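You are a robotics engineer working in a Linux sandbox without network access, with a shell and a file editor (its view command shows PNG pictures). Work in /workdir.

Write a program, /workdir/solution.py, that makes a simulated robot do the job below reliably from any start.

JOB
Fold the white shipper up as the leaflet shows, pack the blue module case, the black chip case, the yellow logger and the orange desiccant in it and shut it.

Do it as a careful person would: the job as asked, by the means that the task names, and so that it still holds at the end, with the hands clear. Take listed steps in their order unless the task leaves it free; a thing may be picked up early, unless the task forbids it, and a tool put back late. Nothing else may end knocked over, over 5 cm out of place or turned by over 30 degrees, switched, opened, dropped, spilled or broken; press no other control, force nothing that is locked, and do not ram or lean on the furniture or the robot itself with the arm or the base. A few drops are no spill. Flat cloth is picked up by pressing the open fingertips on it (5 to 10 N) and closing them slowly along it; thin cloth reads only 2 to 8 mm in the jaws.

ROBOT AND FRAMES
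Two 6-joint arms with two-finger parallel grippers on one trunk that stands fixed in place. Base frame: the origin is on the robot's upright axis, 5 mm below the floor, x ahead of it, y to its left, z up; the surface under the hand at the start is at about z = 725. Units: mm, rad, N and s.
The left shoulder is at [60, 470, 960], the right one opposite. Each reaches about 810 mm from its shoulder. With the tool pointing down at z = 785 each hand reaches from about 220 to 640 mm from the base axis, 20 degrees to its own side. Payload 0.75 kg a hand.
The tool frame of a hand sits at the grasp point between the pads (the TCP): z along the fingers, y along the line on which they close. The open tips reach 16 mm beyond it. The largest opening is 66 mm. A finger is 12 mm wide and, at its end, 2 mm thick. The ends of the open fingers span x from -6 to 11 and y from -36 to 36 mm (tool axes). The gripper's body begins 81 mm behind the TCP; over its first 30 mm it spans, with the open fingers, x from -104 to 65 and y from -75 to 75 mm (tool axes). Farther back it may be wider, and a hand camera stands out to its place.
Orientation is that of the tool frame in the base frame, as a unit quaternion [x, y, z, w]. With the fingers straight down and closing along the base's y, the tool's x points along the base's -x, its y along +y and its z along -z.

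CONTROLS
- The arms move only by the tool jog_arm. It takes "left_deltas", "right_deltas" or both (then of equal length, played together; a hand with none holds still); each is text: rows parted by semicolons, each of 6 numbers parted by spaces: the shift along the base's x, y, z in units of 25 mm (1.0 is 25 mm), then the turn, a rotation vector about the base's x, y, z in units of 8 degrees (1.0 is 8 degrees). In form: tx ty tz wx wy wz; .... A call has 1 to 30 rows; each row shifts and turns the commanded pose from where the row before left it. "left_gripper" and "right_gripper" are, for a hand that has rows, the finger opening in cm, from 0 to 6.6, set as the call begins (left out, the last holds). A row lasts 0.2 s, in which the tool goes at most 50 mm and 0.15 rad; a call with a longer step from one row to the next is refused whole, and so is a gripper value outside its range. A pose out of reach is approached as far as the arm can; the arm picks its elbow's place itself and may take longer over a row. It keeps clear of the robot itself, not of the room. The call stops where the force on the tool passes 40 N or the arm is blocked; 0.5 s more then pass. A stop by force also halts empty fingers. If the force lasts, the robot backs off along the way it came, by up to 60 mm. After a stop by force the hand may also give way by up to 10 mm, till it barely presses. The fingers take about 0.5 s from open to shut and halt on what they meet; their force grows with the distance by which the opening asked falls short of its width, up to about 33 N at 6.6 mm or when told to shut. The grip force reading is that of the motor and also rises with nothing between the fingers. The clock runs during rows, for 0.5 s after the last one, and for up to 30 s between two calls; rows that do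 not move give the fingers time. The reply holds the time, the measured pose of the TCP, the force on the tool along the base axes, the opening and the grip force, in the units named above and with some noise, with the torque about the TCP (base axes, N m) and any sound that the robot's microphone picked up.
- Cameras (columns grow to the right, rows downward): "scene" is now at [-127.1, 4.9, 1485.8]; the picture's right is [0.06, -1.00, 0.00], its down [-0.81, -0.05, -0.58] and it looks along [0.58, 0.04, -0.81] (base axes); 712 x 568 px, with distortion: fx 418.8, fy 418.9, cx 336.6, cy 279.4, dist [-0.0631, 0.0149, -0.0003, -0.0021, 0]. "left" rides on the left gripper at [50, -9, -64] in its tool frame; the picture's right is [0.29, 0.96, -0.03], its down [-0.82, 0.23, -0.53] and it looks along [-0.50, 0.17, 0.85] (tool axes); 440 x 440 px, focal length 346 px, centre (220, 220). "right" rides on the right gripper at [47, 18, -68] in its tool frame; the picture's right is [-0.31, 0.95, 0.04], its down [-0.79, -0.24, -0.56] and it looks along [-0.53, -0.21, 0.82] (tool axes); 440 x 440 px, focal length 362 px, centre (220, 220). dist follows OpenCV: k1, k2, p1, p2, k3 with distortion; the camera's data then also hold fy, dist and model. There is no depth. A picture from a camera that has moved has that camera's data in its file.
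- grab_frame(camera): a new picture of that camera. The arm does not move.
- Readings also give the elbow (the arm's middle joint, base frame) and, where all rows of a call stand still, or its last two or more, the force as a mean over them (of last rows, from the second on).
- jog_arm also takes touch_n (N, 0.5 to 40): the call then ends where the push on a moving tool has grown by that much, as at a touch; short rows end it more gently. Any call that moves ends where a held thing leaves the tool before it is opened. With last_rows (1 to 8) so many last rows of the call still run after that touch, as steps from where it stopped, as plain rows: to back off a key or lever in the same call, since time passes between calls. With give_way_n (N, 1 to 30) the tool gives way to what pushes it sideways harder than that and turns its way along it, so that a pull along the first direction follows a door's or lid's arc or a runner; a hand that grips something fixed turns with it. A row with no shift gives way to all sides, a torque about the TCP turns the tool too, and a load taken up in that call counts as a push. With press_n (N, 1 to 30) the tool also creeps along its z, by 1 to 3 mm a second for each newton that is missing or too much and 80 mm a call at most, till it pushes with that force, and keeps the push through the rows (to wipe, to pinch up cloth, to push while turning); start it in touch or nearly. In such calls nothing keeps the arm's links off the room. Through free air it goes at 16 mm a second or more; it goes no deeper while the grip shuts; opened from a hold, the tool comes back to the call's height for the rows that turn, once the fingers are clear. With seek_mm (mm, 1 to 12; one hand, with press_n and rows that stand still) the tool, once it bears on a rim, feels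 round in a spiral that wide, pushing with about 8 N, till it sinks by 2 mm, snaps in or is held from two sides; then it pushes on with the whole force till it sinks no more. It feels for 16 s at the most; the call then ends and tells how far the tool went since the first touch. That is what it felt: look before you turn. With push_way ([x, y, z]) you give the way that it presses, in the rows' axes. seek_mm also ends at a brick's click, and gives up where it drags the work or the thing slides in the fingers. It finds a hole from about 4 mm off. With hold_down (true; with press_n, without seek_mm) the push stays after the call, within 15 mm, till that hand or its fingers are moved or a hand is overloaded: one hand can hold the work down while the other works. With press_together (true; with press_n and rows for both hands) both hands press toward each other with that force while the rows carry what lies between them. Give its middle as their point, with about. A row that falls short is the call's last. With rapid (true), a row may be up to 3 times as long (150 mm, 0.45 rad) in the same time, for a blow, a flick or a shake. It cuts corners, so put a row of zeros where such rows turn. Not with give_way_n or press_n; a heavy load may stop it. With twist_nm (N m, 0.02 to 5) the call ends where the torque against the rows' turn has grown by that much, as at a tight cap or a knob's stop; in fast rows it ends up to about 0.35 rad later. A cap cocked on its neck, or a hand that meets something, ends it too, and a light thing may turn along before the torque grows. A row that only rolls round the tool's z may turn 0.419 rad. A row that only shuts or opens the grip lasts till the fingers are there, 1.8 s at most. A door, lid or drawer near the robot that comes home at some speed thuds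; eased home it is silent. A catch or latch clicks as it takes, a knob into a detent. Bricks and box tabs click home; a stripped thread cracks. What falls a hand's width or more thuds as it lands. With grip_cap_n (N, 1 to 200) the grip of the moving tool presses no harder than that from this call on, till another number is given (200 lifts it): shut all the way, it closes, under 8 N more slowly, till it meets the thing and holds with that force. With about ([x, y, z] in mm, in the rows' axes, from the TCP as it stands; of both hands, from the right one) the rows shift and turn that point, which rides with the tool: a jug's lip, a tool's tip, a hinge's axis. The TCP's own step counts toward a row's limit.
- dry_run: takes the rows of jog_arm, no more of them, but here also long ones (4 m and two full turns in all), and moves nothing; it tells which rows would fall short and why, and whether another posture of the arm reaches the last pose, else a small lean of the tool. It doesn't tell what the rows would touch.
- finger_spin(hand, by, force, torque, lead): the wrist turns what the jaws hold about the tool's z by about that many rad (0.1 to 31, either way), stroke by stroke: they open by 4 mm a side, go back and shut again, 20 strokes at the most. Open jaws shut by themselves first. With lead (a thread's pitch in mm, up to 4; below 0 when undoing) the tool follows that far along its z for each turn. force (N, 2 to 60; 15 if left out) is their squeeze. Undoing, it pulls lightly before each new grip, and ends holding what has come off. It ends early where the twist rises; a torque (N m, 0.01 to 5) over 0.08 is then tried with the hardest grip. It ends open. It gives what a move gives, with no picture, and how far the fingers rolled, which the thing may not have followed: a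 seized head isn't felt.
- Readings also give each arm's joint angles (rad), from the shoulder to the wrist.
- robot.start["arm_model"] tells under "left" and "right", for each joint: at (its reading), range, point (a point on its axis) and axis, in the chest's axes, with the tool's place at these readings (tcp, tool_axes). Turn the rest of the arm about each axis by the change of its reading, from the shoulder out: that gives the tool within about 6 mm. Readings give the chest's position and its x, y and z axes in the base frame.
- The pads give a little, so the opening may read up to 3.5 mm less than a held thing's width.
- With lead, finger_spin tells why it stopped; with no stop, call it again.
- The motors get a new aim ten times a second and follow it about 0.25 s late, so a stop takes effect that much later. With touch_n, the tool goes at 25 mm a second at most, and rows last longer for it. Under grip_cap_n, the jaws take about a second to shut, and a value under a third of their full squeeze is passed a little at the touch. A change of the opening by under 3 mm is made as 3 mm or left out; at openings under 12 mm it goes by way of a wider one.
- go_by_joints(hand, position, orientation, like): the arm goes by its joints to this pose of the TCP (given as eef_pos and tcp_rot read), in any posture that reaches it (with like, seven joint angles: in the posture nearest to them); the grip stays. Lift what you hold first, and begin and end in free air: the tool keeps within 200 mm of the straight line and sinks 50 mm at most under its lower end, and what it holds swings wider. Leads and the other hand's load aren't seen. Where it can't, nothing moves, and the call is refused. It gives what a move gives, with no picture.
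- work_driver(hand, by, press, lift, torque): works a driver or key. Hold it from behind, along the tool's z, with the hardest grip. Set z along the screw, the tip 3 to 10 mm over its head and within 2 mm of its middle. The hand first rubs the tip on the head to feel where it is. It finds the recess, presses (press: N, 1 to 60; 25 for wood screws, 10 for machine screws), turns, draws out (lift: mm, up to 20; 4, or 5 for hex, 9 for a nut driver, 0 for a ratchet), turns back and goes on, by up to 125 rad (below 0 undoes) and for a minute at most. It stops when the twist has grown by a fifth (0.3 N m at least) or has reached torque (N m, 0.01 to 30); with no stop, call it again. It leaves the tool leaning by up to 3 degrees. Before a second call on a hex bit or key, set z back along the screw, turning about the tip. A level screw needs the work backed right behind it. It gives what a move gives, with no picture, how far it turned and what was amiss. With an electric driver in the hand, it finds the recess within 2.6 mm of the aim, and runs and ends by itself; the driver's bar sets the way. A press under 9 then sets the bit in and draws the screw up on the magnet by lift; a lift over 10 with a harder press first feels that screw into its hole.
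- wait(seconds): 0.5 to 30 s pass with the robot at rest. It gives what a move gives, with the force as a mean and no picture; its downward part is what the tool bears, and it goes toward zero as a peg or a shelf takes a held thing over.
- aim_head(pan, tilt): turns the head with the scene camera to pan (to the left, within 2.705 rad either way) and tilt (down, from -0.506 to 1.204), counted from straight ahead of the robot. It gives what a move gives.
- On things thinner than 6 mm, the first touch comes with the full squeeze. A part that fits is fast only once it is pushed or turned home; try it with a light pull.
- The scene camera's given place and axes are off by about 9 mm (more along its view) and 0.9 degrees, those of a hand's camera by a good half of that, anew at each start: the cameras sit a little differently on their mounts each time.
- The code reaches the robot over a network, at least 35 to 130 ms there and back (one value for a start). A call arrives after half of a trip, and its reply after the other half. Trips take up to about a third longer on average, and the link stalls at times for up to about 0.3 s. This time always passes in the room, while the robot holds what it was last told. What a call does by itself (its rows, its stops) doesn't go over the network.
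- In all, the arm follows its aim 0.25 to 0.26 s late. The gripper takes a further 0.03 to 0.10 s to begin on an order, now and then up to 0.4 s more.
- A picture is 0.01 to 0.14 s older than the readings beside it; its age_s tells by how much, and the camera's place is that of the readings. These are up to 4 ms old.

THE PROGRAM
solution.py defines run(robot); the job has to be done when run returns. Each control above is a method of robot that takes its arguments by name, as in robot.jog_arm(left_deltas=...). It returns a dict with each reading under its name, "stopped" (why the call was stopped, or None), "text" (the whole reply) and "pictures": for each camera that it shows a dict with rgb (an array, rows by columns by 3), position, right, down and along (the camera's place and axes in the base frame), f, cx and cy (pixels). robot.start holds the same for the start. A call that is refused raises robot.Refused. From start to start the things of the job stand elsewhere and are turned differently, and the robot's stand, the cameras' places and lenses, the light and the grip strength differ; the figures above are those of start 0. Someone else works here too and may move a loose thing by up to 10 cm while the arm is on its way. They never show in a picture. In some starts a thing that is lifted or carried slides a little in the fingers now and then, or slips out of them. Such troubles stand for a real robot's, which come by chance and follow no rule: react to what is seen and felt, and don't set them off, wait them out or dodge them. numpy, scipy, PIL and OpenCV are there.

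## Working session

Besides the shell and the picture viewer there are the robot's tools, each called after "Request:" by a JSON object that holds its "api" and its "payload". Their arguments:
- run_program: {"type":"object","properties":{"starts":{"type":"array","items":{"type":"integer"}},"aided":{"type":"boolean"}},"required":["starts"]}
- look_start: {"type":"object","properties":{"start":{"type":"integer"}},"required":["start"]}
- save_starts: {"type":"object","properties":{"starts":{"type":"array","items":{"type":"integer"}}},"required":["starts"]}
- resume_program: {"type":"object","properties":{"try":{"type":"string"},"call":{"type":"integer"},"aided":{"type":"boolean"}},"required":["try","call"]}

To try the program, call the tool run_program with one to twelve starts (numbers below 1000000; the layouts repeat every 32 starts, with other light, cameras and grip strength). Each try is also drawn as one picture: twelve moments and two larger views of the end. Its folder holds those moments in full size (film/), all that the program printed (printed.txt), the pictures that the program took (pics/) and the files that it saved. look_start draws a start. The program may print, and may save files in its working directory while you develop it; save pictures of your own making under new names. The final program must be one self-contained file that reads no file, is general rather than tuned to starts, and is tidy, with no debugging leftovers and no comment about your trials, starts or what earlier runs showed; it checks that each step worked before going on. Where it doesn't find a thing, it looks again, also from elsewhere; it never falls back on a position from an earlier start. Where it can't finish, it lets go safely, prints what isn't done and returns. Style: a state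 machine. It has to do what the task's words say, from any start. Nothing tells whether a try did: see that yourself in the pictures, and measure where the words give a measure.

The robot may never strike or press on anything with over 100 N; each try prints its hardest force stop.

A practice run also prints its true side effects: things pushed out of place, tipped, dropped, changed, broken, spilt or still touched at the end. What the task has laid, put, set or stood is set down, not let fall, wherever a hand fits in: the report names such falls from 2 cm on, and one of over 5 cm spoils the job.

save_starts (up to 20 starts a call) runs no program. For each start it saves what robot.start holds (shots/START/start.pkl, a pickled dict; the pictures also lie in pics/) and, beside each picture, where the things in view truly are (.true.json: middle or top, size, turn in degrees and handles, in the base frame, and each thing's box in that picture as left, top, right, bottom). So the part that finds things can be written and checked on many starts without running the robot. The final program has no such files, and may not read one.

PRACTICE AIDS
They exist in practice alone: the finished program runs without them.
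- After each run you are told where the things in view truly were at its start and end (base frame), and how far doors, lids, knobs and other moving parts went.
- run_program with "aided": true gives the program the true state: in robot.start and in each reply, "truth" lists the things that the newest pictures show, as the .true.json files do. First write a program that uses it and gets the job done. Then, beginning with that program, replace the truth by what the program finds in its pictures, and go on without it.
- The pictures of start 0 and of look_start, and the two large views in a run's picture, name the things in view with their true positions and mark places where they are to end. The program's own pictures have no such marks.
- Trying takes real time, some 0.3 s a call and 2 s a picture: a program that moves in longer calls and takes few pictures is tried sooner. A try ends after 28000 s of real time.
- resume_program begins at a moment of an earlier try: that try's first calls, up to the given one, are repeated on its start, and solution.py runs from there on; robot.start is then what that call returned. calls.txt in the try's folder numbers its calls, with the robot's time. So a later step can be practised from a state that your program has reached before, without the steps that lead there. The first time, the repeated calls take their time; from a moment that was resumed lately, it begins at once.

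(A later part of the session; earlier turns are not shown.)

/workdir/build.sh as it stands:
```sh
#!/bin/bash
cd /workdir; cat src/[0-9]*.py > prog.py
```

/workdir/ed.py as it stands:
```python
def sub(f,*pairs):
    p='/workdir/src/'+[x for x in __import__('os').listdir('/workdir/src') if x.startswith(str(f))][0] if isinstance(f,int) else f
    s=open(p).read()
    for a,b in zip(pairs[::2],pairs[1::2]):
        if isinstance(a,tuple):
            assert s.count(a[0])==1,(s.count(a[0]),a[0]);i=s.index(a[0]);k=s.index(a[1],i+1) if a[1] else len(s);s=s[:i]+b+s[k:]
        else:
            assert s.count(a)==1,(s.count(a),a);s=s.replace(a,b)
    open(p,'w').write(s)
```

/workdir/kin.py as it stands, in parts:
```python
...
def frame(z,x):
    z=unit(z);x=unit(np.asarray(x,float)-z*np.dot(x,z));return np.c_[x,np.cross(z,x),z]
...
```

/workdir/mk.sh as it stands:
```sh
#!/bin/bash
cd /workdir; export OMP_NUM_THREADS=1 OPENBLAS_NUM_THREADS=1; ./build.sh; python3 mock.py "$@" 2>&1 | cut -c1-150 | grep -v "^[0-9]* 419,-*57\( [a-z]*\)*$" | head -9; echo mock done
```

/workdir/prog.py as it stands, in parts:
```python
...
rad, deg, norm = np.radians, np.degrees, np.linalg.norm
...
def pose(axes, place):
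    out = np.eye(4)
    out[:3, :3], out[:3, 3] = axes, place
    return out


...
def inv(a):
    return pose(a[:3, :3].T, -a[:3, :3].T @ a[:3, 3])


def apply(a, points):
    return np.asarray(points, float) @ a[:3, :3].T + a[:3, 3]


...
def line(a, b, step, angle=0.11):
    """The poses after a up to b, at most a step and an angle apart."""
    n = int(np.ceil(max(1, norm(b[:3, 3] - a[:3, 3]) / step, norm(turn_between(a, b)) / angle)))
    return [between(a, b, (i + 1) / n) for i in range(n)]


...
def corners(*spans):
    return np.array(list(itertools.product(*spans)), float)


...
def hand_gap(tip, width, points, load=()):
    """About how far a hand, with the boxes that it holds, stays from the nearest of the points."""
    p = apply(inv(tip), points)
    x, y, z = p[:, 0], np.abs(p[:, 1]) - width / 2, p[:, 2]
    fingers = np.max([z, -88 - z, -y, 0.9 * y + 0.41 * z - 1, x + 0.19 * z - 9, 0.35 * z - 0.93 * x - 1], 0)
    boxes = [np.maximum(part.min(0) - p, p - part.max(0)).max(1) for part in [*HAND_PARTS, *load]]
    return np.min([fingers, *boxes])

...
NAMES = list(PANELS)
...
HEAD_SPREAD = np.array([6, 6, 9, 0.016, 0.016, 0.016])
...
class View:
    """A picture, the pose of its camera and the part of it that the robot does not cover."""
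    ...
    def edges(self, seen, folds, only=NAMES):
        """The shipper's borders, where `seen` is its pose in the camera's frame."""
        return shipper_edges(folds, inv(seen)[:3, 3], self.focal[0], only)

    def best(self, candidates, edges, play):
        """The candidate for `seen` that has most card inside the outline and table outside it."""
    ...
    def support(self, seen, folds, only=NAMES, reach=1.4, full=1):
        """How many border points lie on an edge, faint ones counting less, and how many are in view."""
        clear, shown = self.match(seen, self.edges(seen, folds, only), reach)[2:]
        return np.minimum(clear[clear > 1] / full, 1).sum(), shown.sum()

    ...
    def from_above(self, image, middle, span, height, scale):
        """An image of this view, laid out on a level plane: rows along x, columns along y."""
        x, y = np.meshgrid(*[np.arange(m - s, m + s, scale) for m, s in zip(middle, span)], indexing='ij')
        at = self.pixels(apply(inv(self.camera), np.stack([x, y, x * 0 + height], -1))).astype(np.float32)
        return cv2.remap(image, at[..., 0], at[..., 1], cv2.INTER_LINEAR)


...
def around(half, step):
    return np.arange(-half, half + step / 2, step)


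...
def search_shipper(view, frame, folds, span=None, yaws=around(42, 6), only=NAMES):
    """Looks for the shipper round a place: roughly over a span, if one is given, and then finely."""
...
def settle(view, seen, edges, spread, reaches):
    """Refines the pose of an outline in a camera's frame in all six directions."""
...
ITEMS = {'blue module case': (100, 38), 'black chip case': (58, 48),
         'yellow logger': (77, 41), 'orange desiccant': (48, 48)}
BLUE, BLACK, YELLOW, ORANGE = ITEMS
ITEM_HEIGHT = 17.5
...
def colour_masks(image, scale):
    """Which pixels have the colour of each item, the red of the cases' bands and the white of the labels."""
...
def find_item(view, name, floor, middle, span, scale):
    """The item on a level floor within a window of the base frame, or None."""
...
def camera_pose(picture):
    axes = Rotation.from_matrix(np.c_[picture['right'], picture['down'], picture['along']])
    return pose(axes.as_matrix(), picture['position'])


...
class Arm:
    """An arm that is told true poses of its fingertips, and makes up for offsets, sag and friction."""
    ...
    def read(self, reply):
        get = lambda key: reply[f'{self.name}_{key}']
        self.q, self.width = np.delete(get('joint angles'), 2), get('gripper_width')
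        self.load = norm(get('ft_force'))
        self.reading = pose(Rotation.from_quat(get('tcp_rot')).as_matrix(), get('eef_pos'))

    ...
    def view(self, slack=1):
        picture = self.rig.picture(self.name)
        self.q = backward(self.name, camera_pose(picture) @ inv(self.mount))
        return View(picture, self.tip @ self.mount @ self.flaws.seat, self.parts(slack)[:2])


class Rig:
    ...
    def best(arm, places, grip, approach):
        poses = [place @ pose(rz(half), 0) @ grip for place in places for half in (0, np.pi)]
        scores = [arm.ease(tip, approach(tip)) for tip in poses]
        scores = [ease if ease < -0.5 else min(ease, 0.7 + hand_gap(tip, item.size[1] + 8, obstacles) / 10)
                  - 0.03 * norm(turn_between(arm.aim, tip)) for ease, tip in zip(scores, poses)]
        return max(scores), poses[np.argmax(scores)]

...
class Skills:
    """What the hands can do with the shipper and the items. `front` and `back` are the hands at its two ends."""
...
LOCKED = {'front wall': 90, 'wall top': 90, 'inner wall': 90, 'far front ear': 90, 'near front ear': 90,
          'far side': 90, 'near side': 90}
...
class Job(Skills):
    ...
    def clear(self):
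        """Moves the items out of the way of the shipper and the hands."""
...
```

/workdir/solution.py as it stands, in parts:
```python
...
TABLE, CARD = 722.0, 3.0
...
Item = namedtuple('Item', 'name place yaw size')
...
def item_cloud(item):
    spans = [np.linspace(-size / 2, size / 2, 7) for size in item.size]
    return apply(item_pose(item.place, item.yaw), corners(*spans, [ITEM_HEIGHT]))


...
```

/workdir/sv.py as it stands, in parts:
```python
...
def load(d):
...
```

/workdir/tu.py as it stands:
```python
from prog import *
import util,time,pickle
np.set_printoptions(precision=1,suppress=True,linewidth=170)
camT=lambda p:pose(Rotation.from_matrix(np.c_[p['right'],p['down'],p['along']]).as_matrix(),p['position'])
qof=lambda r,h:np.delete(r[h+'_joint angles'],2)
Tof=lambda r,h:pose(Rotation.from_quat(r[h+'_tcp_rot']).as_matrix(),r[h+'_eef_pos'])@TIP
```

```bash
cd /workdir; export OMP_NUM_THREADS=1 OPENBLAS_NUM_THREADS=1; cat > cc.py <<'P'
"""offline: how the carry comes in over the packed items"""
import mock,sys,prog
from prog import *
from multiprocessing import Pool
L=[];J=[None]
oc,ot=Arm.carry,Skills.transfer
def tr(j,n,g): J[0]=(j,n,g);return ot(j,n,g)
def carry(a,goal,load,*k):
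    j,n,g=J[0];P=[];op=a.play;a.play=lambda path,**h:(P.extend(path),op(path,**h));oc(a,goal,load,*k);del a.play
    if j.state!='pack' or not j.packed: return
    C=np.vstack([apply(j.box.frame,corners(*[np.linspace(-s/2,s/2,9)+c for s,c in zip(ITEMS[m],sl)],[5,12,20.5])) for m,sl in j.packed.items()])
    D=sum((line(p,q,2) for p,q in zip(P,P[1:]+[goal])),[]);l=load[0].copy();l[:,0]=l[:,0].clip(None,-l[:,0].min())
    gap=lambda t:(lambda p:np.maximum(l.min(0)-p,p-l.max(0)).max(1).min())(apply(inv(t),C))
    far=[t for t in D if norm((t-goal)[:2,3])>6]
    L.append('%s h%.0f/%.0f load%.0f fing%.0f'%(n[:3],(P[-1]-goal)[2,3]+8,(P[-2]-goal)[2,3]+8,min(map(gap,far)),min(hand_gap(t,a.width,C) for t in far)))
Arm.carry,Skills.transfer=carry,tr
def one(i):
    L.clear();o=mock.one(i);return f'{i} '+' | '.join(L)+(' '+o if '[' in o else '')
with Pool(2) as p:
    for o in p.imap(one,map(int,sys.argv[1:])): print(o[:200],flush=True)
P
time python3 cc.py 5 37 0 1 2 3 9 10
```

```text
5 ora h70/70 load48 fing56 | bla h30/30 load8 fing16 | yel h70/70 load48 fing56
37 ora h70/70 load48 fing56 | bla h30/30 load8 fing16 | yel h40/70 load48 fing56
0 ora h25/25 load3 fing11 | bla h50/80 load26 fing40 | yel h20/20 load-5 fing6
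1 ora h70/70 load48 fing56 | bla h25/25 load3 fing11 | yel h70/70 load48 fing56
2 ora h35/60 load20 fing42 | bla h70/70 load48 fing56 | yel h50/70 load38 fing46
3 ora h50/70 load38 fing46 | bla h25/47 load48 fing56 | yel h35/65 load28 fing36
9 ora h20/20 load1 fing24 | bla h40/70 load48 fing56 | yel h30/30 load8 fing16
10 ora h70/70 load47 fing55 | bla h30/65 load28 fing39 | yel h25/50 load17 fing30
real	0m36.905s
user	1m11.233s
sys	0m0.087s
```

```bash
cd /workdir; export OMP_NUM_THREADS=1 OPENBLAS_NUM_THREADS=1; diff -r src src_129 && echo same; cp solution.py solution_129.py; python3 - <<'P'
from ed import sub
sub(6,"""        self.rig.obstacles = obstacles
        arm, pick, drop""","""        packed = [item_cloud(Item(other, [*slot, CARD], 0, ITEMS[other])) for other, slot in self.packed.items()]
        self.rig.obstacles = np.vstack([obstacles] + [apply(self.box.frame, top) for top in packed])
        arm, pick, drop""")
P
./build.sh; python3 cc.py 5 37 0 1 2 3 9 10; sed -n 70,100p harness.py; ls runs/*/pack.pkl | tail -12 | tr '\n' ' '; ls runs/*/shut.pkl | wc -l; grep -n "^ITEM_HEIGHT\|def from_above" -A7 solution.py | head -12; sed -n 204,228p solution.py
```

```text
same
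5 ora h70/70 load48 fing56 | bla h40/40 load18 fing26 | yel h70/70 load48 fing56
37 ora h70/70 load48 fing56 | bla h40/40 load18 fing26 | yel h40/70 load48 fing56
0 ora h40/40 load18 fing26 | bla h50/80 load26 fing40 | yel h45/45 load16 fing29
1 ora h70/70 load48 fing56 | bla h40/40 load18 fing26 | yel h70/70 load48 fing56
2 ora h60/60 load31 fing42 | bla h70/70 load48 fing56 | yel h50/70 load38 fing46
3 ora h50/70 load38 fing46 | bla h25/47 load48 fing56 | yel h40/65 load30 fing38
9 ora h40/40 load18 fing31 | bla h40/70 load48 fing56 | yel h40/40 load18 fing26
10 ora h70/70 load47 fing55 | bla h30/65 load28 fing39 | yel h45/55 load19 fing35
            while left[0]>0:
                j.rig.robot=None;pickle.dump((j,spy.n),open(f'{spy.n}.pkl','wb'));j.rig.robot=spy;spy.say(spy.n,j.state)
                if j.state in (None,last): then and then(j,spy);break
                j.advance()
        except Exception: spy.say(traceback.format_exc()[-500:])
        pickle.dump(spy.log,open('log.pkl','wb'))
    return run
8
526:    def from_above(self, image, middle, span, height, scale):
527-        """An image of this view, laid out on a level plane: rows along x, columns along y."""
528-        x, y = np.meshgrid(*[np.arange(m - s, m + s, scale) for m, s in zip(middle, span)], indexing='ij')
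529-        at = self.pixels(apply(inv(self.camera), np.stack([x, y, x * 0 + height], -1))).astype(np.float32)
530-        return cv2.remap(image, at[..., 0], at[..., 1], cv2.INTER_LINEAR)
531-
532-
533-def solve(residuals, start, noise):
--
696:ITEM_HEIGHT = 17.5
697-Item = namedtuple('Item', 'name place yaw size')
698-

    panels = {
        'bottom': Panel(None, (0, 0), 0, whole([(101.5, -86.6), (101.5, 86.5)])),
        'front wall': Panel('bottom', (0, -86.6), -90, whole([(103, -135.6), (103, -86.6)])),
        'wall top': Panel('front wall', (0, -135.6), -90, whole([(99, -142.5), (99, -135.6)])),
        'inner wall': Panel('wall top', (0, -142.5), -90, whole([(96, -190.2), (99, -142.5)])),
        'back wall': Panel('bottom', (0, 86.5), 90, whole([(101, 86.5), (101, 135.7)])),
        'lid': Panel('back wall', (0, 135.7), 90, whole([(97, 135.7), (97, 298.5)])),
        'flap': Panel('lid', (0, 298.5), 90, whole([(92.2, 298.5), (80.7, 338.9)]))}
    for end, s in (('far', 1), ('near', -1)):
        side = end + ' side'
        for name, parent, hinge, out, outline in (
                ('side', 'bottom', (101.5, 0), 90 - 90 * s,
                 [(101.5, -83.2), (150.4, -83.2), (150.4, 83.2), (101.5, 83.2)]),
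                ('front ear', side, (0, -83.2), -90,
                 [(104.7, -83.2), (104.7, -143.7), (138.7, -143.7), (148.5, -124), (148.5, -83.2)]),
                ('back ear', side, (0, 83.2), 90,
                 [(148.5, 83.2), (148.5, 119), (138.5, 138.7), (104.7, 138.7), (104.7, 83.2)]),
                ('wing', 'lid', (97, 0), 90 - 90 * s,
                 [(97, 138), (108.1, 143.9), (120.3, 155.2), (130.3, 170.5), (138, 186.4),
                  (138.2, 275.4), (97, 291.8)]),
                ('tab', 'inner wall', (0, -190.2), -90,
                 [(40, -193.2), (72, -193.2), (73, -190.2), (39, -190.2)])):
            panels[f'{end} {name}'] = Panel(parent, (s * hinge[0], hinge[1]), out,
                                            (np.array(outline) * [s, 1])[::s])ls: cannot access 'runs/*/pack.pkl': No such file or directory
```

```bash
cd /workdir; sed -n 486,525p solution.py; grep -n "^def search_shipper" -A26 solution.py; grep -n "    def look(self)" -A34 solution.py; sed -n 330,365p solution.py; grep -l " pack$" runs/*/out.txt | wc -l; grep -H " pack$" runs/*/out.txt | tail -14 | sed 's/runs.//;s/.out.txt:/\//' | tr '\n' ' '
```

```text
        return candidates[np.concatenate(scores).argmax()]

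    def match(self, seen, edges, reach):
        """For each border point: the edge's pixel, its normal, how clear it is, whether it is in view."""
        at = self.pixels(apply(seen, edges.place))
        normal = unit(self.pixels(apply(seen, edges.place + edges.across)) - at)
        offsets = np.arange(-reach, reach + 0.01, 0.2)
        gray = []
        for side in (-1, 0, 1):
            p = at[:, None] + (offsets + side * edges.breadth[:, None])[..., None] * normal[:, None]
            gray.append(map_coordinates(self.gray, [p[..., 1], p[..., 0]], order=3, prefilter=False))
        inner, middle, outer = gray
        groove = (inner + outer) / 2 - middle - 0.3 * np.abs(inner - outer)
        strength = np.where(edges.step[:, None], inner - outer, np.maximum(groove, 0.4 * (outer - inner)))
        peak = (strength * (1 - 0.3 * (offsets / max(reach, 5)) ** 2)).argmax(1)
        found = at + offsets[peak][:, None] * normal
        shown = self.free[self.cells(at)] & self.free[self.cells(found)]
        clear = strength.max(1) / (middle.max(1) + 1) / np.where(edges.step, 0.07, 0.035)
        return found, normal, clear * (shown & (peak > 0) & (peak < len(offsets) - 1)), shown

    def misfit(self, seen, edges, reach):
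        """A function of `seen` and the folds: the borders' distances from the edges found near them."""
        found, normal, clear, _ = self.match(seen, edges, reach)
        good = clear > 1

        def distances(other, folds=None):
            place = edges.place if folds is None else folded(folds, edges.panel, edges.flat)
            return ((self.pixels(apply(other, place[good])) - found[good]) * normal[good]).sum(1)
        return distances

    def support(self, seen, folds, only=NAMES, reach=1.4, full=1):
        """How many border points lie on an edge, faint ones counting less, and how many are in view."""
        clear, shown = self.match(seen, self.edges(seen, folds, only), reach)[2:]
        return np.minimum(clear[clear > 1] / full, 1).sum(), shown.sum()

    def hides(self, frame, folds, name):
        """Whether the robot covers most of a panel."""
        border = folded(folds, *(column[RIM[0] == NAMES.index(name)] for column in RIM[:2]))
        return self.free[self.cells(self.pixels(apply(inv(self.camera) @ frame, border)))].mean() < 0.5

570:def search_shipper(view, frame, folds, span=None, yaws=around(42, 6), only=NAMES):
571-    """Looks for the shipper round a place: roughly over a span, if one is given, and then finely."""
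572-    seen = inv(view.camera) @ frame
573-    if span:
574-        seen = view.best(seen @ slides(around(span[0], 14), around(span[1], 14), yaws),
575-                         view.edges(seen, folds, only), 14)
576-    seen = view.best(seen @ slides(around(16, 4), around(16, 4), around(6, 1)), view.edges(seen, folds, only), 5)
577-    return fit_shipper(view, view.camera @ seen, folds, only=only)[0]
578-
579-
580-def find_fold(view, frame, folds, name, limits, only):
581-    """The angle of one crease at which the borders of the panels given lie best on edges."""
582-    angles = np.arange(*limits, 2.0)
583-    found, shown = np.transpose([view.support(inv(view.camera) @ frame, {**folds, name: angle}, only, 1.2, 4)
584-                                 for angle in angles])
585-    return angles[np.argmax((found - 0.3 * shown) / (shown.max() + 12) - np.abs(angles - folds[name]) / 600)]
586-
587-
588-def measure_shipper(view, frame, folds, limits):
589-    """The share of its borders that lie on edges, the shipper's place and its folds, each within its limits."""
590-    loose, folds = [name for name in NAMES if name in limits], dict(folds)
591-    for k, name in enumerate(loose):
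592-        known = [panel for panel in hanging_on([name]) if panel not in hanging_on(loose[k + 1:])]
593-        folds[name] = find_fold(view, frame, folds, name, limits[name], known + [PANELS[name].parent])
594-    frame, folds = fit_shipper(view, frame, folds, loose)
595-    found, shown = view.support(inv(view.camera) @ frame, folds)
596-    return found / max(shown, 50), frame, folds
1169:    def look(self):
1170-        """Measures where the shipper lies and how far the creases that were worked on are folded."""
1171-        self.scene = self.rig.scene()
1172-        box, view, results = self.box, self.scene, []
1173-        raised = {name: (angle - 14, angle + 15) for name, angle in box.folds.items()
1174-                  if angle and name not in box.locked} | box.loose
1175-        steady = [name for name in NAMES if name not in hanging_on(box.loose)]
1176-        for span, only, loose in ((None, steady, box.loose), (None, (), box.loose), (None, NAMES, box.loose),
1177-                                  ((140, 140), NAMES, box.loose), ((28, 28), steady, raised)):
1178-            frame = search_shipper(view, box.frame, box.folds, span, only=only) if only else box.frame
1179-            share, frame, folds = measure_shipper(view, frame, box.folds, loose)
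1180-            results.append((share, frame, folds))
1181-            if share < 0.85:
1182-                results.append(measure_shipper(view, search_shipper(view, frame, folds), box.folds, loose))
1183-            if max(share, results[-1][0]) > 0.8:
1184-                break
1185-        share, frame, folds = max(results, key=lambda result: result[0])
1186-        if share < 0.6:
1187-            raise Setback('the shipper does not look as it should')
1188-        moved = norm(frame[:3, 3] - box.frame[:3, 3])
1189-        box.frame, box.folds = frame, folds
1190-        box.loose = {name: limits for name, limits in box.loose.items()
1191-                     if share < 0.78 or view.hides(frame, folds, name)}
1192-        self.rig.obstacles = box.cloud()
1193-        return moved
1194-
1195-    def hover(self, *aims):
1196-        """Takes hands to poses over the shipper, and makes sure that this still lies there."""
1197-        for arm, tip, grip in aims:
1198-            arm.travel(tip, grip=grip, cap=FULL_GRIP)
1199-        if self.look() > 20:
1200-            raise Setback('the shipper has moved')
1201-
1202-    def pin_pose(self, arm, y, lean, z=0):
1203-        return self.box.at([0, y, CARD + 9 * sin(lean) + z], lean, self.azimuth(arm), self.azimuth(arm))
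        for a, b in borders * [1, s, 1]:
            place.append(np.linspace(a, b, 8)[1:-1])
            across.append(s * unit(np.cross(b - a, place[-1] - eye)))
    return Edges(np.vstack(place), np.vstack(across), np.ones(36, bool), np.ones(36))


class Shipper:
    """Where the shipper lies, how far each crease is folded and which ones have to be measured anew."""

    def __init__(self, frame):
        self.frame, self.folds, self.loose, self.locked = frame, dict.fromkeys(NAMES, 0), {}, []
        self.sense, self.floor, self.rocked = np.sign(np.linalg.det(frame)), frame[2, 3], False

    def expect(self, folds, margin=15):
        """Notes that creases may now stand anywhere between where they were and the angles given."""
        for name, angle in folds.items():
            before, least = self.folds[name], -60 if 'ear' in name else -2 - self.folds['back wall'] / 2
            ends = [before - 15, before + 15, angle - margin, angle + margin, *self.loose.get(name, ())]
            self.folds[name], self.loose[name] = angle, (max(min(ends), least), max(ends))

    def doubt(self, names, margin=15):
        self.expect({name: self.folds[name] for name in names}, margin)

    def at(self, place, lean, toward, heading, aside=0):
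        """A hand's pose in the base frame, set off along its jaws from the place given."""
        return self.put(tool(place, lean, toward, heading) @ shift(y=aside))

    def put(self, local):
        return self.frame @ local @ np.diag([1, self.sense, 1, 1])

    def way(self, *vector):
        return self.frame[:3, :3] @ vector

    def square_at(self, x, y):
        return pose(np.diag([1, self.sense, 1]), [x, y * self.sense, self.floor])

33
126_start102/437 pack 127_start100/464 pack 127_start100/508 pack 127_start105/441 pack 127_start105/507 pack 127_start108/471 pack 127_start109/497 pack 127_start109/562 pack 127_start112/455 pack 127_start116/526 pack 127_start117/562 pack 127_start117/612 pack 127_start118/501 pack 127_start118/573 pack 
```

```bash
cd /workdir; sed -n 1504,1640p solution.py; grep -n "^def lid_is_down" -A22 solution.py; grep -n "    def hold_ridge" -A22 solution.py
```

```text
SIDES, FRONT_EARS, BACK_EARS, WINGS = ([f'{end} {name}' for end in ENDS]
                                       for name in ('side', 'front ear', 'back ear', 'wing'))
LOCKED = {'front wall': 90, 'wall top': 90, 'inner wall': 90, 'far front ear': 90, 'near front ear': 90,
          'far side': 90, 'near side': 90}
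STEPS = {'sides': 'the sides are not folded up', 'ears': 'the ears are not folded in',
         'front_wall': 'the front wall is not raised', 'lock': 'the front wall is not locked',
         'back_wall': 'the back wall is not raised', 'wings': 'the wings are not folded',
         'flap': 'the flap is not folded', 'pack': 'not all four items are packed',
         'shut': 'the shipper is not shut'}
MOST_SETBACKS = 7
SQUEEZES = (14, 13, 15, 12, 16)
TRAY_PLACE, LID_PLACE, PACKING_PLACE = (419, -57), (420, -88), (392, 0)
PLACE_CHANGES = (12, 0), (-12, -12), (-12, 12), (12, 12), (0, -12)


class Job(Skills):
    """The state machine. Each state does what is still missing of its step and names the next state."""

    def __init__(self, robot):
        super().__init__(robot)
        self.state, self.undone, self.setbacks, self.lifts = 'survey', list(STEPS), 0, 0
        self.place, self.changes, self.slots = None, itertools.cycle(PLACE_CHANGES), None

    def advance(self):
        try:
            self.state = getattr(self, self.state)()
        except (Setback, ValueError, cv2.error) as setback:
            print(f'{self.state}: {setback}')
            if isinstance(setback, OutOfReach) and self.box and self.misplacement() < 1:
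                self.place = shift(*next(self.changes)) @ self.place
            self.setbacks += 1
            self.state = 'recover' if self.setbacks <= MOST_SETBACKS else 'give_up'

    def go_on(self):
        return 'clear' if self.misplacement() > 2.2 else self.undone[0]

    def step_done(self):
        self.undone, self.setbacks, self.lifts = self.undone[1:], 0, 0
        return self.go_on() if self.undone else None

    def recover(self):
        self.rig.let_go()
        if self.box is None:
            return 'survey'
        if self.box.rocked:
            self.level()
        self.look()
        return 'clear'

    def give_up(self):
        with suppress(Setback):
            self.rig.let_go()
        print('Not done: ' + '; '.join(STEPS[step] for step in self.undone) + '.')

    def misplacement(self):
        frame = self.box.frame
        return max(norm((frame - self.place)[:3, 3]) / 7, norm(turn_between(frame, self.place)) / 0.04)

    def survey(self):
        """Finds the blank, and learns from its outline where the hands and the cameras truly are."""
        rig, sights, fingers = self.rig, [], {}
        rig.call('aim_head', pan=0, tilt=0.93)
        for arm in rig.arms.values():
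            arm.sync()
        rig.park()
        frame = find_blank(rig.scene())
        if frame is None:
            raise Setback('the blank is not in view')
        for name, arm in rig.arms.items():
            for tip in viewpoints(arm, frame, 12 + 2 * self.setbacks, seed=self.setbacks):
                arm.travel(tip)
                view = arm.view(slack=5)
                sights.append(Sight(name, arm.q, view, find_camera(view, frame)))
            rig.park(arm)
            fingers[name] = find_fingers([sight.view for sight in sights if sight.name == name], arm.mount)
        mounts = {name: arm.mount for name, arm in rig.arms.items()}
        sights = [sight for sight in sights if sight.camera is not None]
        flaws, head, frame, agreeing = calibrate(rig.scene(TABLE_RIM), sights, mounts, fingers, frame)
        if min(agreeing['left'], agreeing['right']) < 6 or not agreeing['scene']:
            raise Setback('the pictures of the blank do not agree')
        for name, arm in rig.arms.items():
            arm.flaws = flaws[name]
        rig.head, self.box = head, Shipper(frame)
        self.back, self.front = list(rig.arms.values())[::int(self.box.sense)]
        self.place = self.box.square_at(*TRAY_PLACE)
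        return 'clear'

    def clear(self):
        """Moves the items out of the way of the shipper and the hands."""
        frames = [self.box.frame] + line(self.box.frame, self.place, 20, 0.08)
        front = -130 if self.box.locked else -212
        zones = [(frame, (162, front, 360)) for frame in frames] + [(self.place, (180, front - 8, 378))]

        def in_the_way(points):
            places = [(apply(inv(frame), points), limits) for frame, limits in zones]
            return any(np.any((abs(p[:, 0]) < x) & (low < p[:, 1]) & (p[:, 1] < high)) for p, (x, low, high) in places)

        if self.undone[0] in ('pack', 'shut'):
            return 'square'
        for _ in range(8):
            self.find_items()
            name = next((name for name, item in self.items.items() if in_the_way(item_cloud(item))), None)
            if name is None:
                return 'square'
            side = np.sign(self.items[name].place[1] - self.box.frame[1, 3])
            spots = [spot for spot in corners(range(330, 571, 30), side * np.arange(340, 551, 30), [self.box.floor])
                     if not in_the_way(spot + corners([-70, 70], [-70, 70], [0])) and is_bare(self.scene, spot, 62)]
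            if not spots:
                raise Setback(f'there is no room for the {name}')
            spot = min(spots, key=lambda spot: norm(spot[:2] - [420, 420 * side]))
            self.transfer(name, [item_pose(spot, yaw) for yaw in (0, -30, 30)])
        raise Setback('the items keep getting in the way')

    def side_grip(self, sides, goal, least):
        """The hand, and its place on one of the sides, for taking the shipper to a goal."""
        def options():
            for name, along, lean, arm in itertools.product(sides, (55, 30, 0, -30, -55), (10, 0, 20, -10, 30),
                                                            (self.back, self.front)):
                azimuth = self.azimuth(arm)
                crease = Crease(self.box, name, along * np.sign(azimuth), lean, azimuth)
                held = inv(self.box.frame) @ crease.at(8, 32)
                poses = [between(self.box.frame, goal, t) @ held for t in (0, 0.5, 1)]
                yield arm.ease(*poses, crease.at(20, 80), crease.at(20, 5)), (arm, crease)
        return easiest(options(), least)

    def square(self):
        """Slides the shipper to where both hands reach all of it."""
        for lenience in (1, 1, 1, 1.2, 1.5, 2):
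            self.rig.rest()
            self.look()
            if self.misplacement() < lenience:
                return self.undone[0]
            raised = [name for name in sorted(SIDES, key=self.box.folds.get)[::-1] if self.box.folds[name] >= 24]
            for share, least in ((1, 0.2), (0.5, 0.2), (0.25, 0.1), (0.25, -1.5)):
                with suppress(Setback):
                    goal = between(self.box.frame, self.place, share)
                    holds = (self.side_grip(raised, goal, least) if raised else
599:def lid_is_down(view, frame):
600-    """Whether only the table shows just above the far rim."""
601-    band = apply(inv(view.camera) @ frame, corners([97], range(-200, 261, 5), [68]))
602-    gray = view.gray[view.cells(view.pixels(band))]
603-    return np.sum(gray > 1.17 * np.percentile(gray, 35)) < 3
604-
605-
606-def settle(view, seen, edges, spread, reaches):
607-    """Refines the pose of an outline in a camera's frame in all six directions."""
608-    x = np.zeros(6)
609-    for reach in reaches:
610-        distances = view.misfit(nudge(x * spread) @ seen, edges, reach)
611-        x = solve(lambda x: distances(nudge(x * spread) @ seen), x, reach / 4)
612-    return nudge(x * spread) @ seen
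613-
614-
615-def settle_scene(view, frame):
616-    seen = inv(view.camera) @ frame
617-    return settle(view, seen, view.edges(seen, {}), HEAD_SPREAD, (5, 3, 2))
618-
619-
620-def find_blank(view):
621-    """The flat blank's frame, from a picture of the whole table, or None."""
1224:    def hold_ridge(self):
1225-        """Presses the top of the front wall down from outside, which also pins the shipper."""
1226-        self.hover((self.front, self.box.at([0, -72, 95], 64, -90, 180), 0))
1227-        self.front.land(self.box.at([0, -72, 53], 64, -90, 180))
1228-        self.front.press(down(22))
1229-        self.look()
1230-
1231-    @contextmanager
1232-    def pinned_ridge(self):
1233-        self.hold_ridge()
1234-        yield
1235-        self.rig.obstacles = self.box.cloud()
1236-        self.rig.park()
1237-
1238-    @contextmanager
1239-    def pinned_lid(self):
1240-        """Pins the raised lid to the table for a while. The empty tray rocks up meanwhile."""
1241-        arm, box = self.front, self.box
1242-
1243-        def at(share, z=0):
1244-            place = on_lid(170, share * box.folds['back wall'], share * box.folds['lid'])
1245-            return self.pin_pose(arm, place[1], 40, place[2] + z)
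1246-
```

```bash
cd /workdir; export OMP_NUM_THREADS=1 OPENBLAS_NUM_THREADS=1; grep -n "^class View" -A16 solution.py | head -22; grep -n "    def scene" -A8 solution.py; cat runs/130_start165/pics/567_scene.json | cut -c1-400; echo; cat > pk.py <<'P'
"""collect (view, frame) of the packed trays"""
import glob,json,pickle,sys
from prog import *
from multiprocessing import Pool
def one(d):
    P=sorted(glob.glob(d+'/pics/*.png'),key=lambda f:int(f.split('/')[-1].split('_')[0]))
    k=max(i for i,p in enumerate(P) if 'scene' not in p);f=P[k+1]
    pic=json.load(open(f[:-4]+'.json'));pic['rgb']=cv2.imread(f)[...,::-1].copy()
    v=View(pic,camera_pose(pic),[]);folds={**dict.fromkeys(NAMES,0),**LOCKED,'far back ear':90,'near back ear':90,'back wall':20};R=[]
    for s in (1,-1):
        fr=search_shipper(v,pose(np.diag([1,s,1]),[392,0,722]),folds,(42,42),around(6,6),only=list(LOCKED))
        R.append((np.divide(*v.support(inv(v.camera)@fr,folds,list(LOCKED))),s,fr))
    sh,s,fr=max(R,key=lambda r:r[0]);return d.split('start')[1],v,fr,sh
with Pool(2) as p: R=p.map(one,sorted(glob.glob('runs/129_*')+glob.glob('runs/130_*')+glob.glob('runs/118_*')))
pickle.dump(R,open('pk.pkl','wb'));print([(n,round(sh,2)) for n,_,_,sh in R])
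P
time python3 pk.py | sed 's/np.float64//g'
```

```text
438:class View:
439-    """A picture, the pose of its camera and the part of it that the robot does not cover."""
440-
441-    def __init__(self, picture, camera, parts=()):
442-        self.rgb, self.camera = np.asarray(picture['rgb']), camera
443-        self.focal = np.array([picture['f'], picture.get('fy') or picture['f']])
444-        self.centre = np.array([picture['cx'], picture['cy']]) - 0.5
445-        self.lens = np.array(picture.get('dist', np.zeros(5)), float)
446-        self.gray = cv2.GaussianBlur(self.rgb.min(2).astype(np.float32), (0, 0), 0.6) + 5
447-        free = np.zeros(self.gray.shape, np.uint8)
448-        free[4:-4, 4:-4] = 1
449-        for part in parts:
450-            points = apply(inv(camera), part)
451-            ahead = points[points[:, 2] > 10]
452-            if len(ahead) > 2:
453-                cv2.fillConvexPoly(free, cv2.convexHull(self.pixels(ahead).astype(np.int32)), 0)
454-        self.free = free > 0
1041:    def scene(self, ignored=()):
1042-        picture = self.picture('scene')
1043-        parts = [part for arm in self.arms.values() for part in arm.parts(5)]
1044-        return View(picture, camera_pose(picture) @ self.head, [*parts, *PLATFORM, *ignored])
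1045-
1046-    def rest(self, *arms, place=(350, 340, 900)):
1047-        """Takes hands to their own sides."""
1048-        moves = []
1049-        for arm in arms or self.arms.values():
{"position": [-125.5, 0.1, 1487.6], "right": [0.0005, -1.0, 0.0], "down": [-0.801, -0.0004, -0.5986], "along": [0.5986, 0.0003, -0.801], "f": 352.4, "cx": 349.3, "cy": 290.9, "fy": 352.3, "dist": [-0.0586, 0.0228, -0.0006, 0.0002, 0], "model": "radial", "age_s": 0.025}

[('66', (0.61)), ('69', (0.73)), ('72', (0.78)), ('75', (0.6)), ('79', (0.69)), ('83', (0.81)), ('91', (0.63)), ('92', (0.4)), ('138', (0.58)), ('149', (0.79)), ('151', (0.72)), ('152', (0.78)), ('153', (0.75)), ('154', (0.71)), ('155', (0.75)), ('156', (0.76)), ('158', (0.6)), ('159', (0.84)), ('160', (0.8)), ('161', (0.33)), ('162', (0.61)), ('163', (0.8)), ('164', (0.65)), ('165', (0.68)), ('166', (0.78)), ('167', (0.86)), ('168', (0.86)), ('169', (0.54)), ('171', (0.65))]
real	0m2.864s
user	0m4.425s
sys	0m0.310s
```

```bash
cd /workdir; export OMP_NUM_THREADS=1 OPENBLAS_NUM_THREADS=1; cat > pk2.py <<'P'
import pickle
from prog import *
def far_end(view,name,frame,slot):
    image = view.from_above(cv2.GaussianBlur(view.rgb, (0, 0), 0.5), frame[:2, 3], (120, 120), frame[2, 3] + CARD+ITEM_HEIGHT, 2)
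    own = colour_masks(image / (0.65 * np.median(image, (0, 1)) + 1), 2)[name]
    places = (2 * np.argwhere(own) - 120) @ frame[:2, :2]
    near = places[(np.abs(places - slot) < np.divide(ITEMS[name],2)+(22,-4)).all(1)]
    return (np.percentile(near[:,0],98)+2-ITEMS[name][0]/2 if len(near)>50 else None),len(near),image,own
folds={**dict.fromkeys(NAMES,0),**LOCKED,'far back ear':90,'near back ear':90,'back wall':20};T=[]
for n,v,fr,sh in pickle.load(open('pk.pkl','rb')):
    seen=inv(v.camera)@fr;seen=settle(v,seen,v.edges(seen,folds,list(LOCKED)),HEAD_SPREAD,(5,3,2));v.camera=fr@inv(seen);best=None
    for row in (1,-1):
        for far in (1,-1):
            S={BLUE: (30, 33 * row), ORANGE: (-58, 29 * row), BLACK: (46 * far, -29 * row), YELLOW: (-38 * far, -33 * row)}
            R={k:far_end(v,k,fr,s) for k,s in S.items()};sc=sum(r[1] for r in R.values())
            if not best or sc>best[0]: best=sc,S,R
    _,S,R=best
    print(n,'%.2f'%np.divide(*v.support(seen,folds,list(LOCKED))),*['%s%+d:%s(%d)'%(k[:3],S[k][0],r[0] and '%+.0f'%(r[0]-S[k][0]),r[1]) for k,r in R.items()])
P
python3 pk2.py
```

```text
66 0.85 blu+30:+3(291) ora-58:-5(230) bla+46:-40(138) yel-38:-8(542)
69 0.75 blu+30:-0(373) ora-58:-2(264) bla-46:+7(193) yel+38:-2(563)
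72 0.82 blu+30:+2(290) ora-58:-6(268) bla+46:-2(171) yel-38:-6(544)
75 0.79 blu+30:-3(311) ora-58:-1(244) bla+46:+4(195) yel-38:-6(542)
79 0.84 blu+30:+3(385) ora-58:-3(261) bla-46:-0(163) yel+38:-8(569)
83 0.79 blu+30:-4(313) ora-58:-4(232) bla+46:-26(152) yel-38:-7(552)
91 0.75 blu+30:-2(371) ora-58:-3(205) bla-46:+10(131) yel+38:+3(563)
92 0.42 blu+30:+9(182) ora-58:+23(135) bla-46:+3(82) yel+38:None(0)
138 0.80 blu+30:-9(324) ora-58:+1(311) bla+46:+16(195) yel-38:-8(561)
149 0.79 blu+30:-3(323) ora-58:-3(252) bla+46:+15(208) yel-38:-5(550)
151 0.80 blu+30:+0(353) ora-58:-8(237) bla-46:+5(223) yel+38:-1(593)
152 0.78 blu+30:-3(321) ora-58:-0(281) bla+46:+19(211) yel-38:-1(616)
153 0.77 blu+30:-3(301) ora-58:+1(280) bla-46:+0(194) yel+38:+2(611)
154 0.79 blu+30:+2(306) ora-58:-4(262) bla-46:+7(221) yel+38:-3(597)
155 0.72 blu+30:+7(406) ora-58:-5(269) bla-46:+4(212) yel+38:-1(626)
156 0.79 blu+30:+1(345) ora-58:-3(270) bla-46:-4(198) yel+38:-3(574)
158 0.81 blu+30:-7(291) ora-58:-3(204) bla-46:+0(169) yel+38:-5(521)
159 0.85 blu+30:-7(327) ora-58:-1(261) bla+46:+16(205) yel-38:-10(503)
160 0.75 blu+30:-4(302) ora-58:-8(199) bla+46:+16(197) yel-38:-7(460)
161 0.43 blu+30:+21(139) ora-58:+23(148) bla-46:+10(102) yel+38:None(0)
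162 0.76 blu+30:-1(286) ora-58:-1(278) bla+46:-1(161) yel-38:-5(570)
163 0.77 blu+30:+4(308) ora-58:-4(260) bla+46:+1(208) yel-38:-4(547)
164 0.80 blu+30:-1(320) ora-58:-3(261) bla+46:+2(186) yel-38:+0(609)
165 0.87 blu+30:-0(332) ora-58:-16(90) bla-46:+1(212) yel+38:-2(551)
166 0.84 blu+30:-2(318) ora-58:-3(261) bla-46:+10(246) yel+38:-5(575)
167 0.86 blu+30:+0(339) ora-58:-6(220) bla+46:-2(171) yel-38:-9(522)
168 0.84 blu+30:+2(312) ora-58:-5(270) bla+46:-36(175) yel-38:-8(545)
169 0.62 blu+30:+22(251) ora-58:+22(74) bla-46:None(0) yel+38:-15(575)
171 0.80 blu+30:-2(350) ora-58:+0(288) bla+46:-1(199) yel-38:-7(512)
```

```bash
cd /workdir; export OMP_NUM_THREADS=1 OPENBLAS_NUM_THREADS=1; python3 - <<'P'
import glob,json,numpy as np
for s in (160,171):
    d=f'runs/130_start{s}';C=[l.split() for l in open(d+'/calls.txt')]
    P=sorted(glob.glob(d+'/pics/*t.json'),key=lambda f:int(f.split('/')[-1].split('_')[0]))[26:]
    print(s,[(p.split('/')[-1][:5],[round(x) for x in json.load(open(p))['position'][:2]]) for p in P])
    for i in range(60,len(C)):
        if C[i][3]=='go_by_joints' and all(c[3]!='go_by_joints' for c in C[i-12:i]): print('  ',i+1,[(c[3][:2],round(float(c[1])-float(b[1]),1)) for b,c in zip(C[i-7:i],C[i-6:i])])
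P
cat > pk3.py <<'P'
import pickle
from prog import *
folds={**dict.fromkeys(NAMES,0),**LOCKED,'far back ear':90,'near back ear':90,'back wall':20};T=[]
for n,v,fr,sh in pickle.load(open('pk.pkl','rb')):
    if n in('92','161','169'): continue
    seen=inv(v.camera)@fr;seen=settle(v,seen,v.edges(seen,folds,list(LOCKED)),HEAD_SPREAD,(5,3,2));v.camera=fr@inv(seen);o=[]
    for k in ITEMS:
        it=find_item(v,k,722+CARD,(480,0),(290,700),2)
        o.append('-' if it is None else '%d,%d %dx%d'%(*apply(inv(fr),it.place)[:2],*it.size))
    print(n,*o,sep=' | ')
P
python3 pk3.py
```

```text
160 [('469_r', [357, -340]), ('492_r', [349, -406]), ('505_l', [251, 422]), ('518_l', [501, 240]), ('531_r', [244, -304]), ('560_r', [261, -293])]
   244 [('jo', 2.3), ('jo', 1.2), ('jo', 1.3), ('jo', 1.1), ('wa', 10.7), ('jo', 1.0)]
   435 [('gr', 0.2), ('jo', 3.4), ('gr', 0.1), ('jo', 1.8), ('jo', 2.3), ('jo', 3.1)]
   499 [('gr', 0.2), ('jo', 1.7), ('jo', 2.3), ('jo', 2.0), ('jo', 1.3), ('jo', 3.3)]
171 [('081_r', [277, -321]), ('464_r', [298, -326]), ('477_l', [305, 544]), ('500_l', [275, 562]), ('513_l', [414, 547]), ('526_r', [386, -499])]
   256 [('jo', 2.2), ('jo', 1.3), ('jo', 1.2), ('jo', 1.6), ('wa', 10.7), ('jo', 1.0)]
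   443 [('gr', 0.2), ('jo', 3.0), ('gr', 0.1), ('jo', 1.9), ('jo', 2.3), ('jo', 3.7)]
66 | 25,31 111x36 | - | -41,-29 69x41 | -57,31 47x37
69 | 29,36 99x38 | -43,-31 67x51 | 37,-33 73x43 | -59,34 52x45
72 | 29,-31 102x39 | - | -40,37 73x41 | -58,-28 49x39
75 | 25,-41 96x35 | 46,25 62x53 | -39,35 72x41 | -55,-30 52x44
79 | 28,-32 103x39 | -48,31 59x47 | 34,30 72x43 | -58,-31 55x43
83 | - | - | -41,-33 70x43 | -57,33 47x40
91 | 30,-28 97x40 | -46,32 55x49 | 42,30 77x45 | -56,-32 45x39
138 | 23,-33 92x37 | 47,31 51x45 | -42,32 71x41 | -55,-32 51x45
149 | 29,-31 86x36 | 44,24 53x48 | -38,31 71x41 | -55,-27 49x40
151 | 26,30 102x38 | -47,-30 57x43 | 37,-28 81x47 | -61,30 49x41
152 | 25,-31 99x40 | 32,22 64x37 | -37,34 80x43 | -55,-26 51x44
153 | 24,35 98x39 | -48,-19 67x59 | 42,-33 75x45 | -55,33 49x43
154 | 23,-32 100x42 | -42,31 57x45 | 36,35 75x43 | -58,-29 49x39
155 | 30,-28 106x41 | - | 37,35 79x49 | -
156 | 29,32 95x39 | - | 38,-28 71x41 | -58,32 45x44
158 | 27,33 88x33 | -47,-29 59x47 | 38,-30 74x43 | -58,34 51x44
159 | 26,-32 89x33 | 41,31 49x45 | - | -55,-27 53x44
160 | 26,-31 96x38 | 42,30 53x45 | -42,40 73x41 | -60,-26 45x39
162 | - | - | -39,-30 74x41 | -55,30 47x41
163 | 26,-30 108x43 | 47,33 53x45 | -41,39 75x43 | -58,-27 47x41
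164 | - | - | -35,30 77x45 | -56,-23 63x41
165 | 27,32 98x39 | -47,-33 55x53 | 38,-32 72x41 | -
166 | 29,-31 96x35 | -44,34 69x51 | 37,36 74x44 | -59,-28 49x46
167 | 31,-30 94x35 | 51,29 51x44 | -42,35 67x37 | -57,-30 49x39
168 | 23,-43 107x38 | 40,30 65x52 | -41,35 73x40 | -57,-27 47x41
171 | 29,-28 94x39 | 40,26 65x54 | -42,36 71x39 | -56,-30 53x45
```

```bash
cd /workdir; export OMP_NUM_THREADS=1 OPENBLAS_NUM_THREADS=1; time ./mk.sh; ./build.sh; cp prog.py solution.py; diff solution_129.py solution.py; awk 'length>120' solution.py | wc -l; python3 -c "import ast;ast.parse(open('solution.py').read())"; rm -rf src_131; cp -r src src_131
```

```text
mock done
1478c1478,1479
<         self.rig.obstacles = obstacles
---
>         packed = [item_cloud(Item(other, [*slot, CARD], 0, ITEMS[other])) for other, slot in self.packed.items()]
>         self.rig.obstacles = np.vstack([obstacles] + [apply(self.box.frame, top) for top in packed])
0
real	2m16.572s
user	4m28.602s
sys	0m0.144s
```

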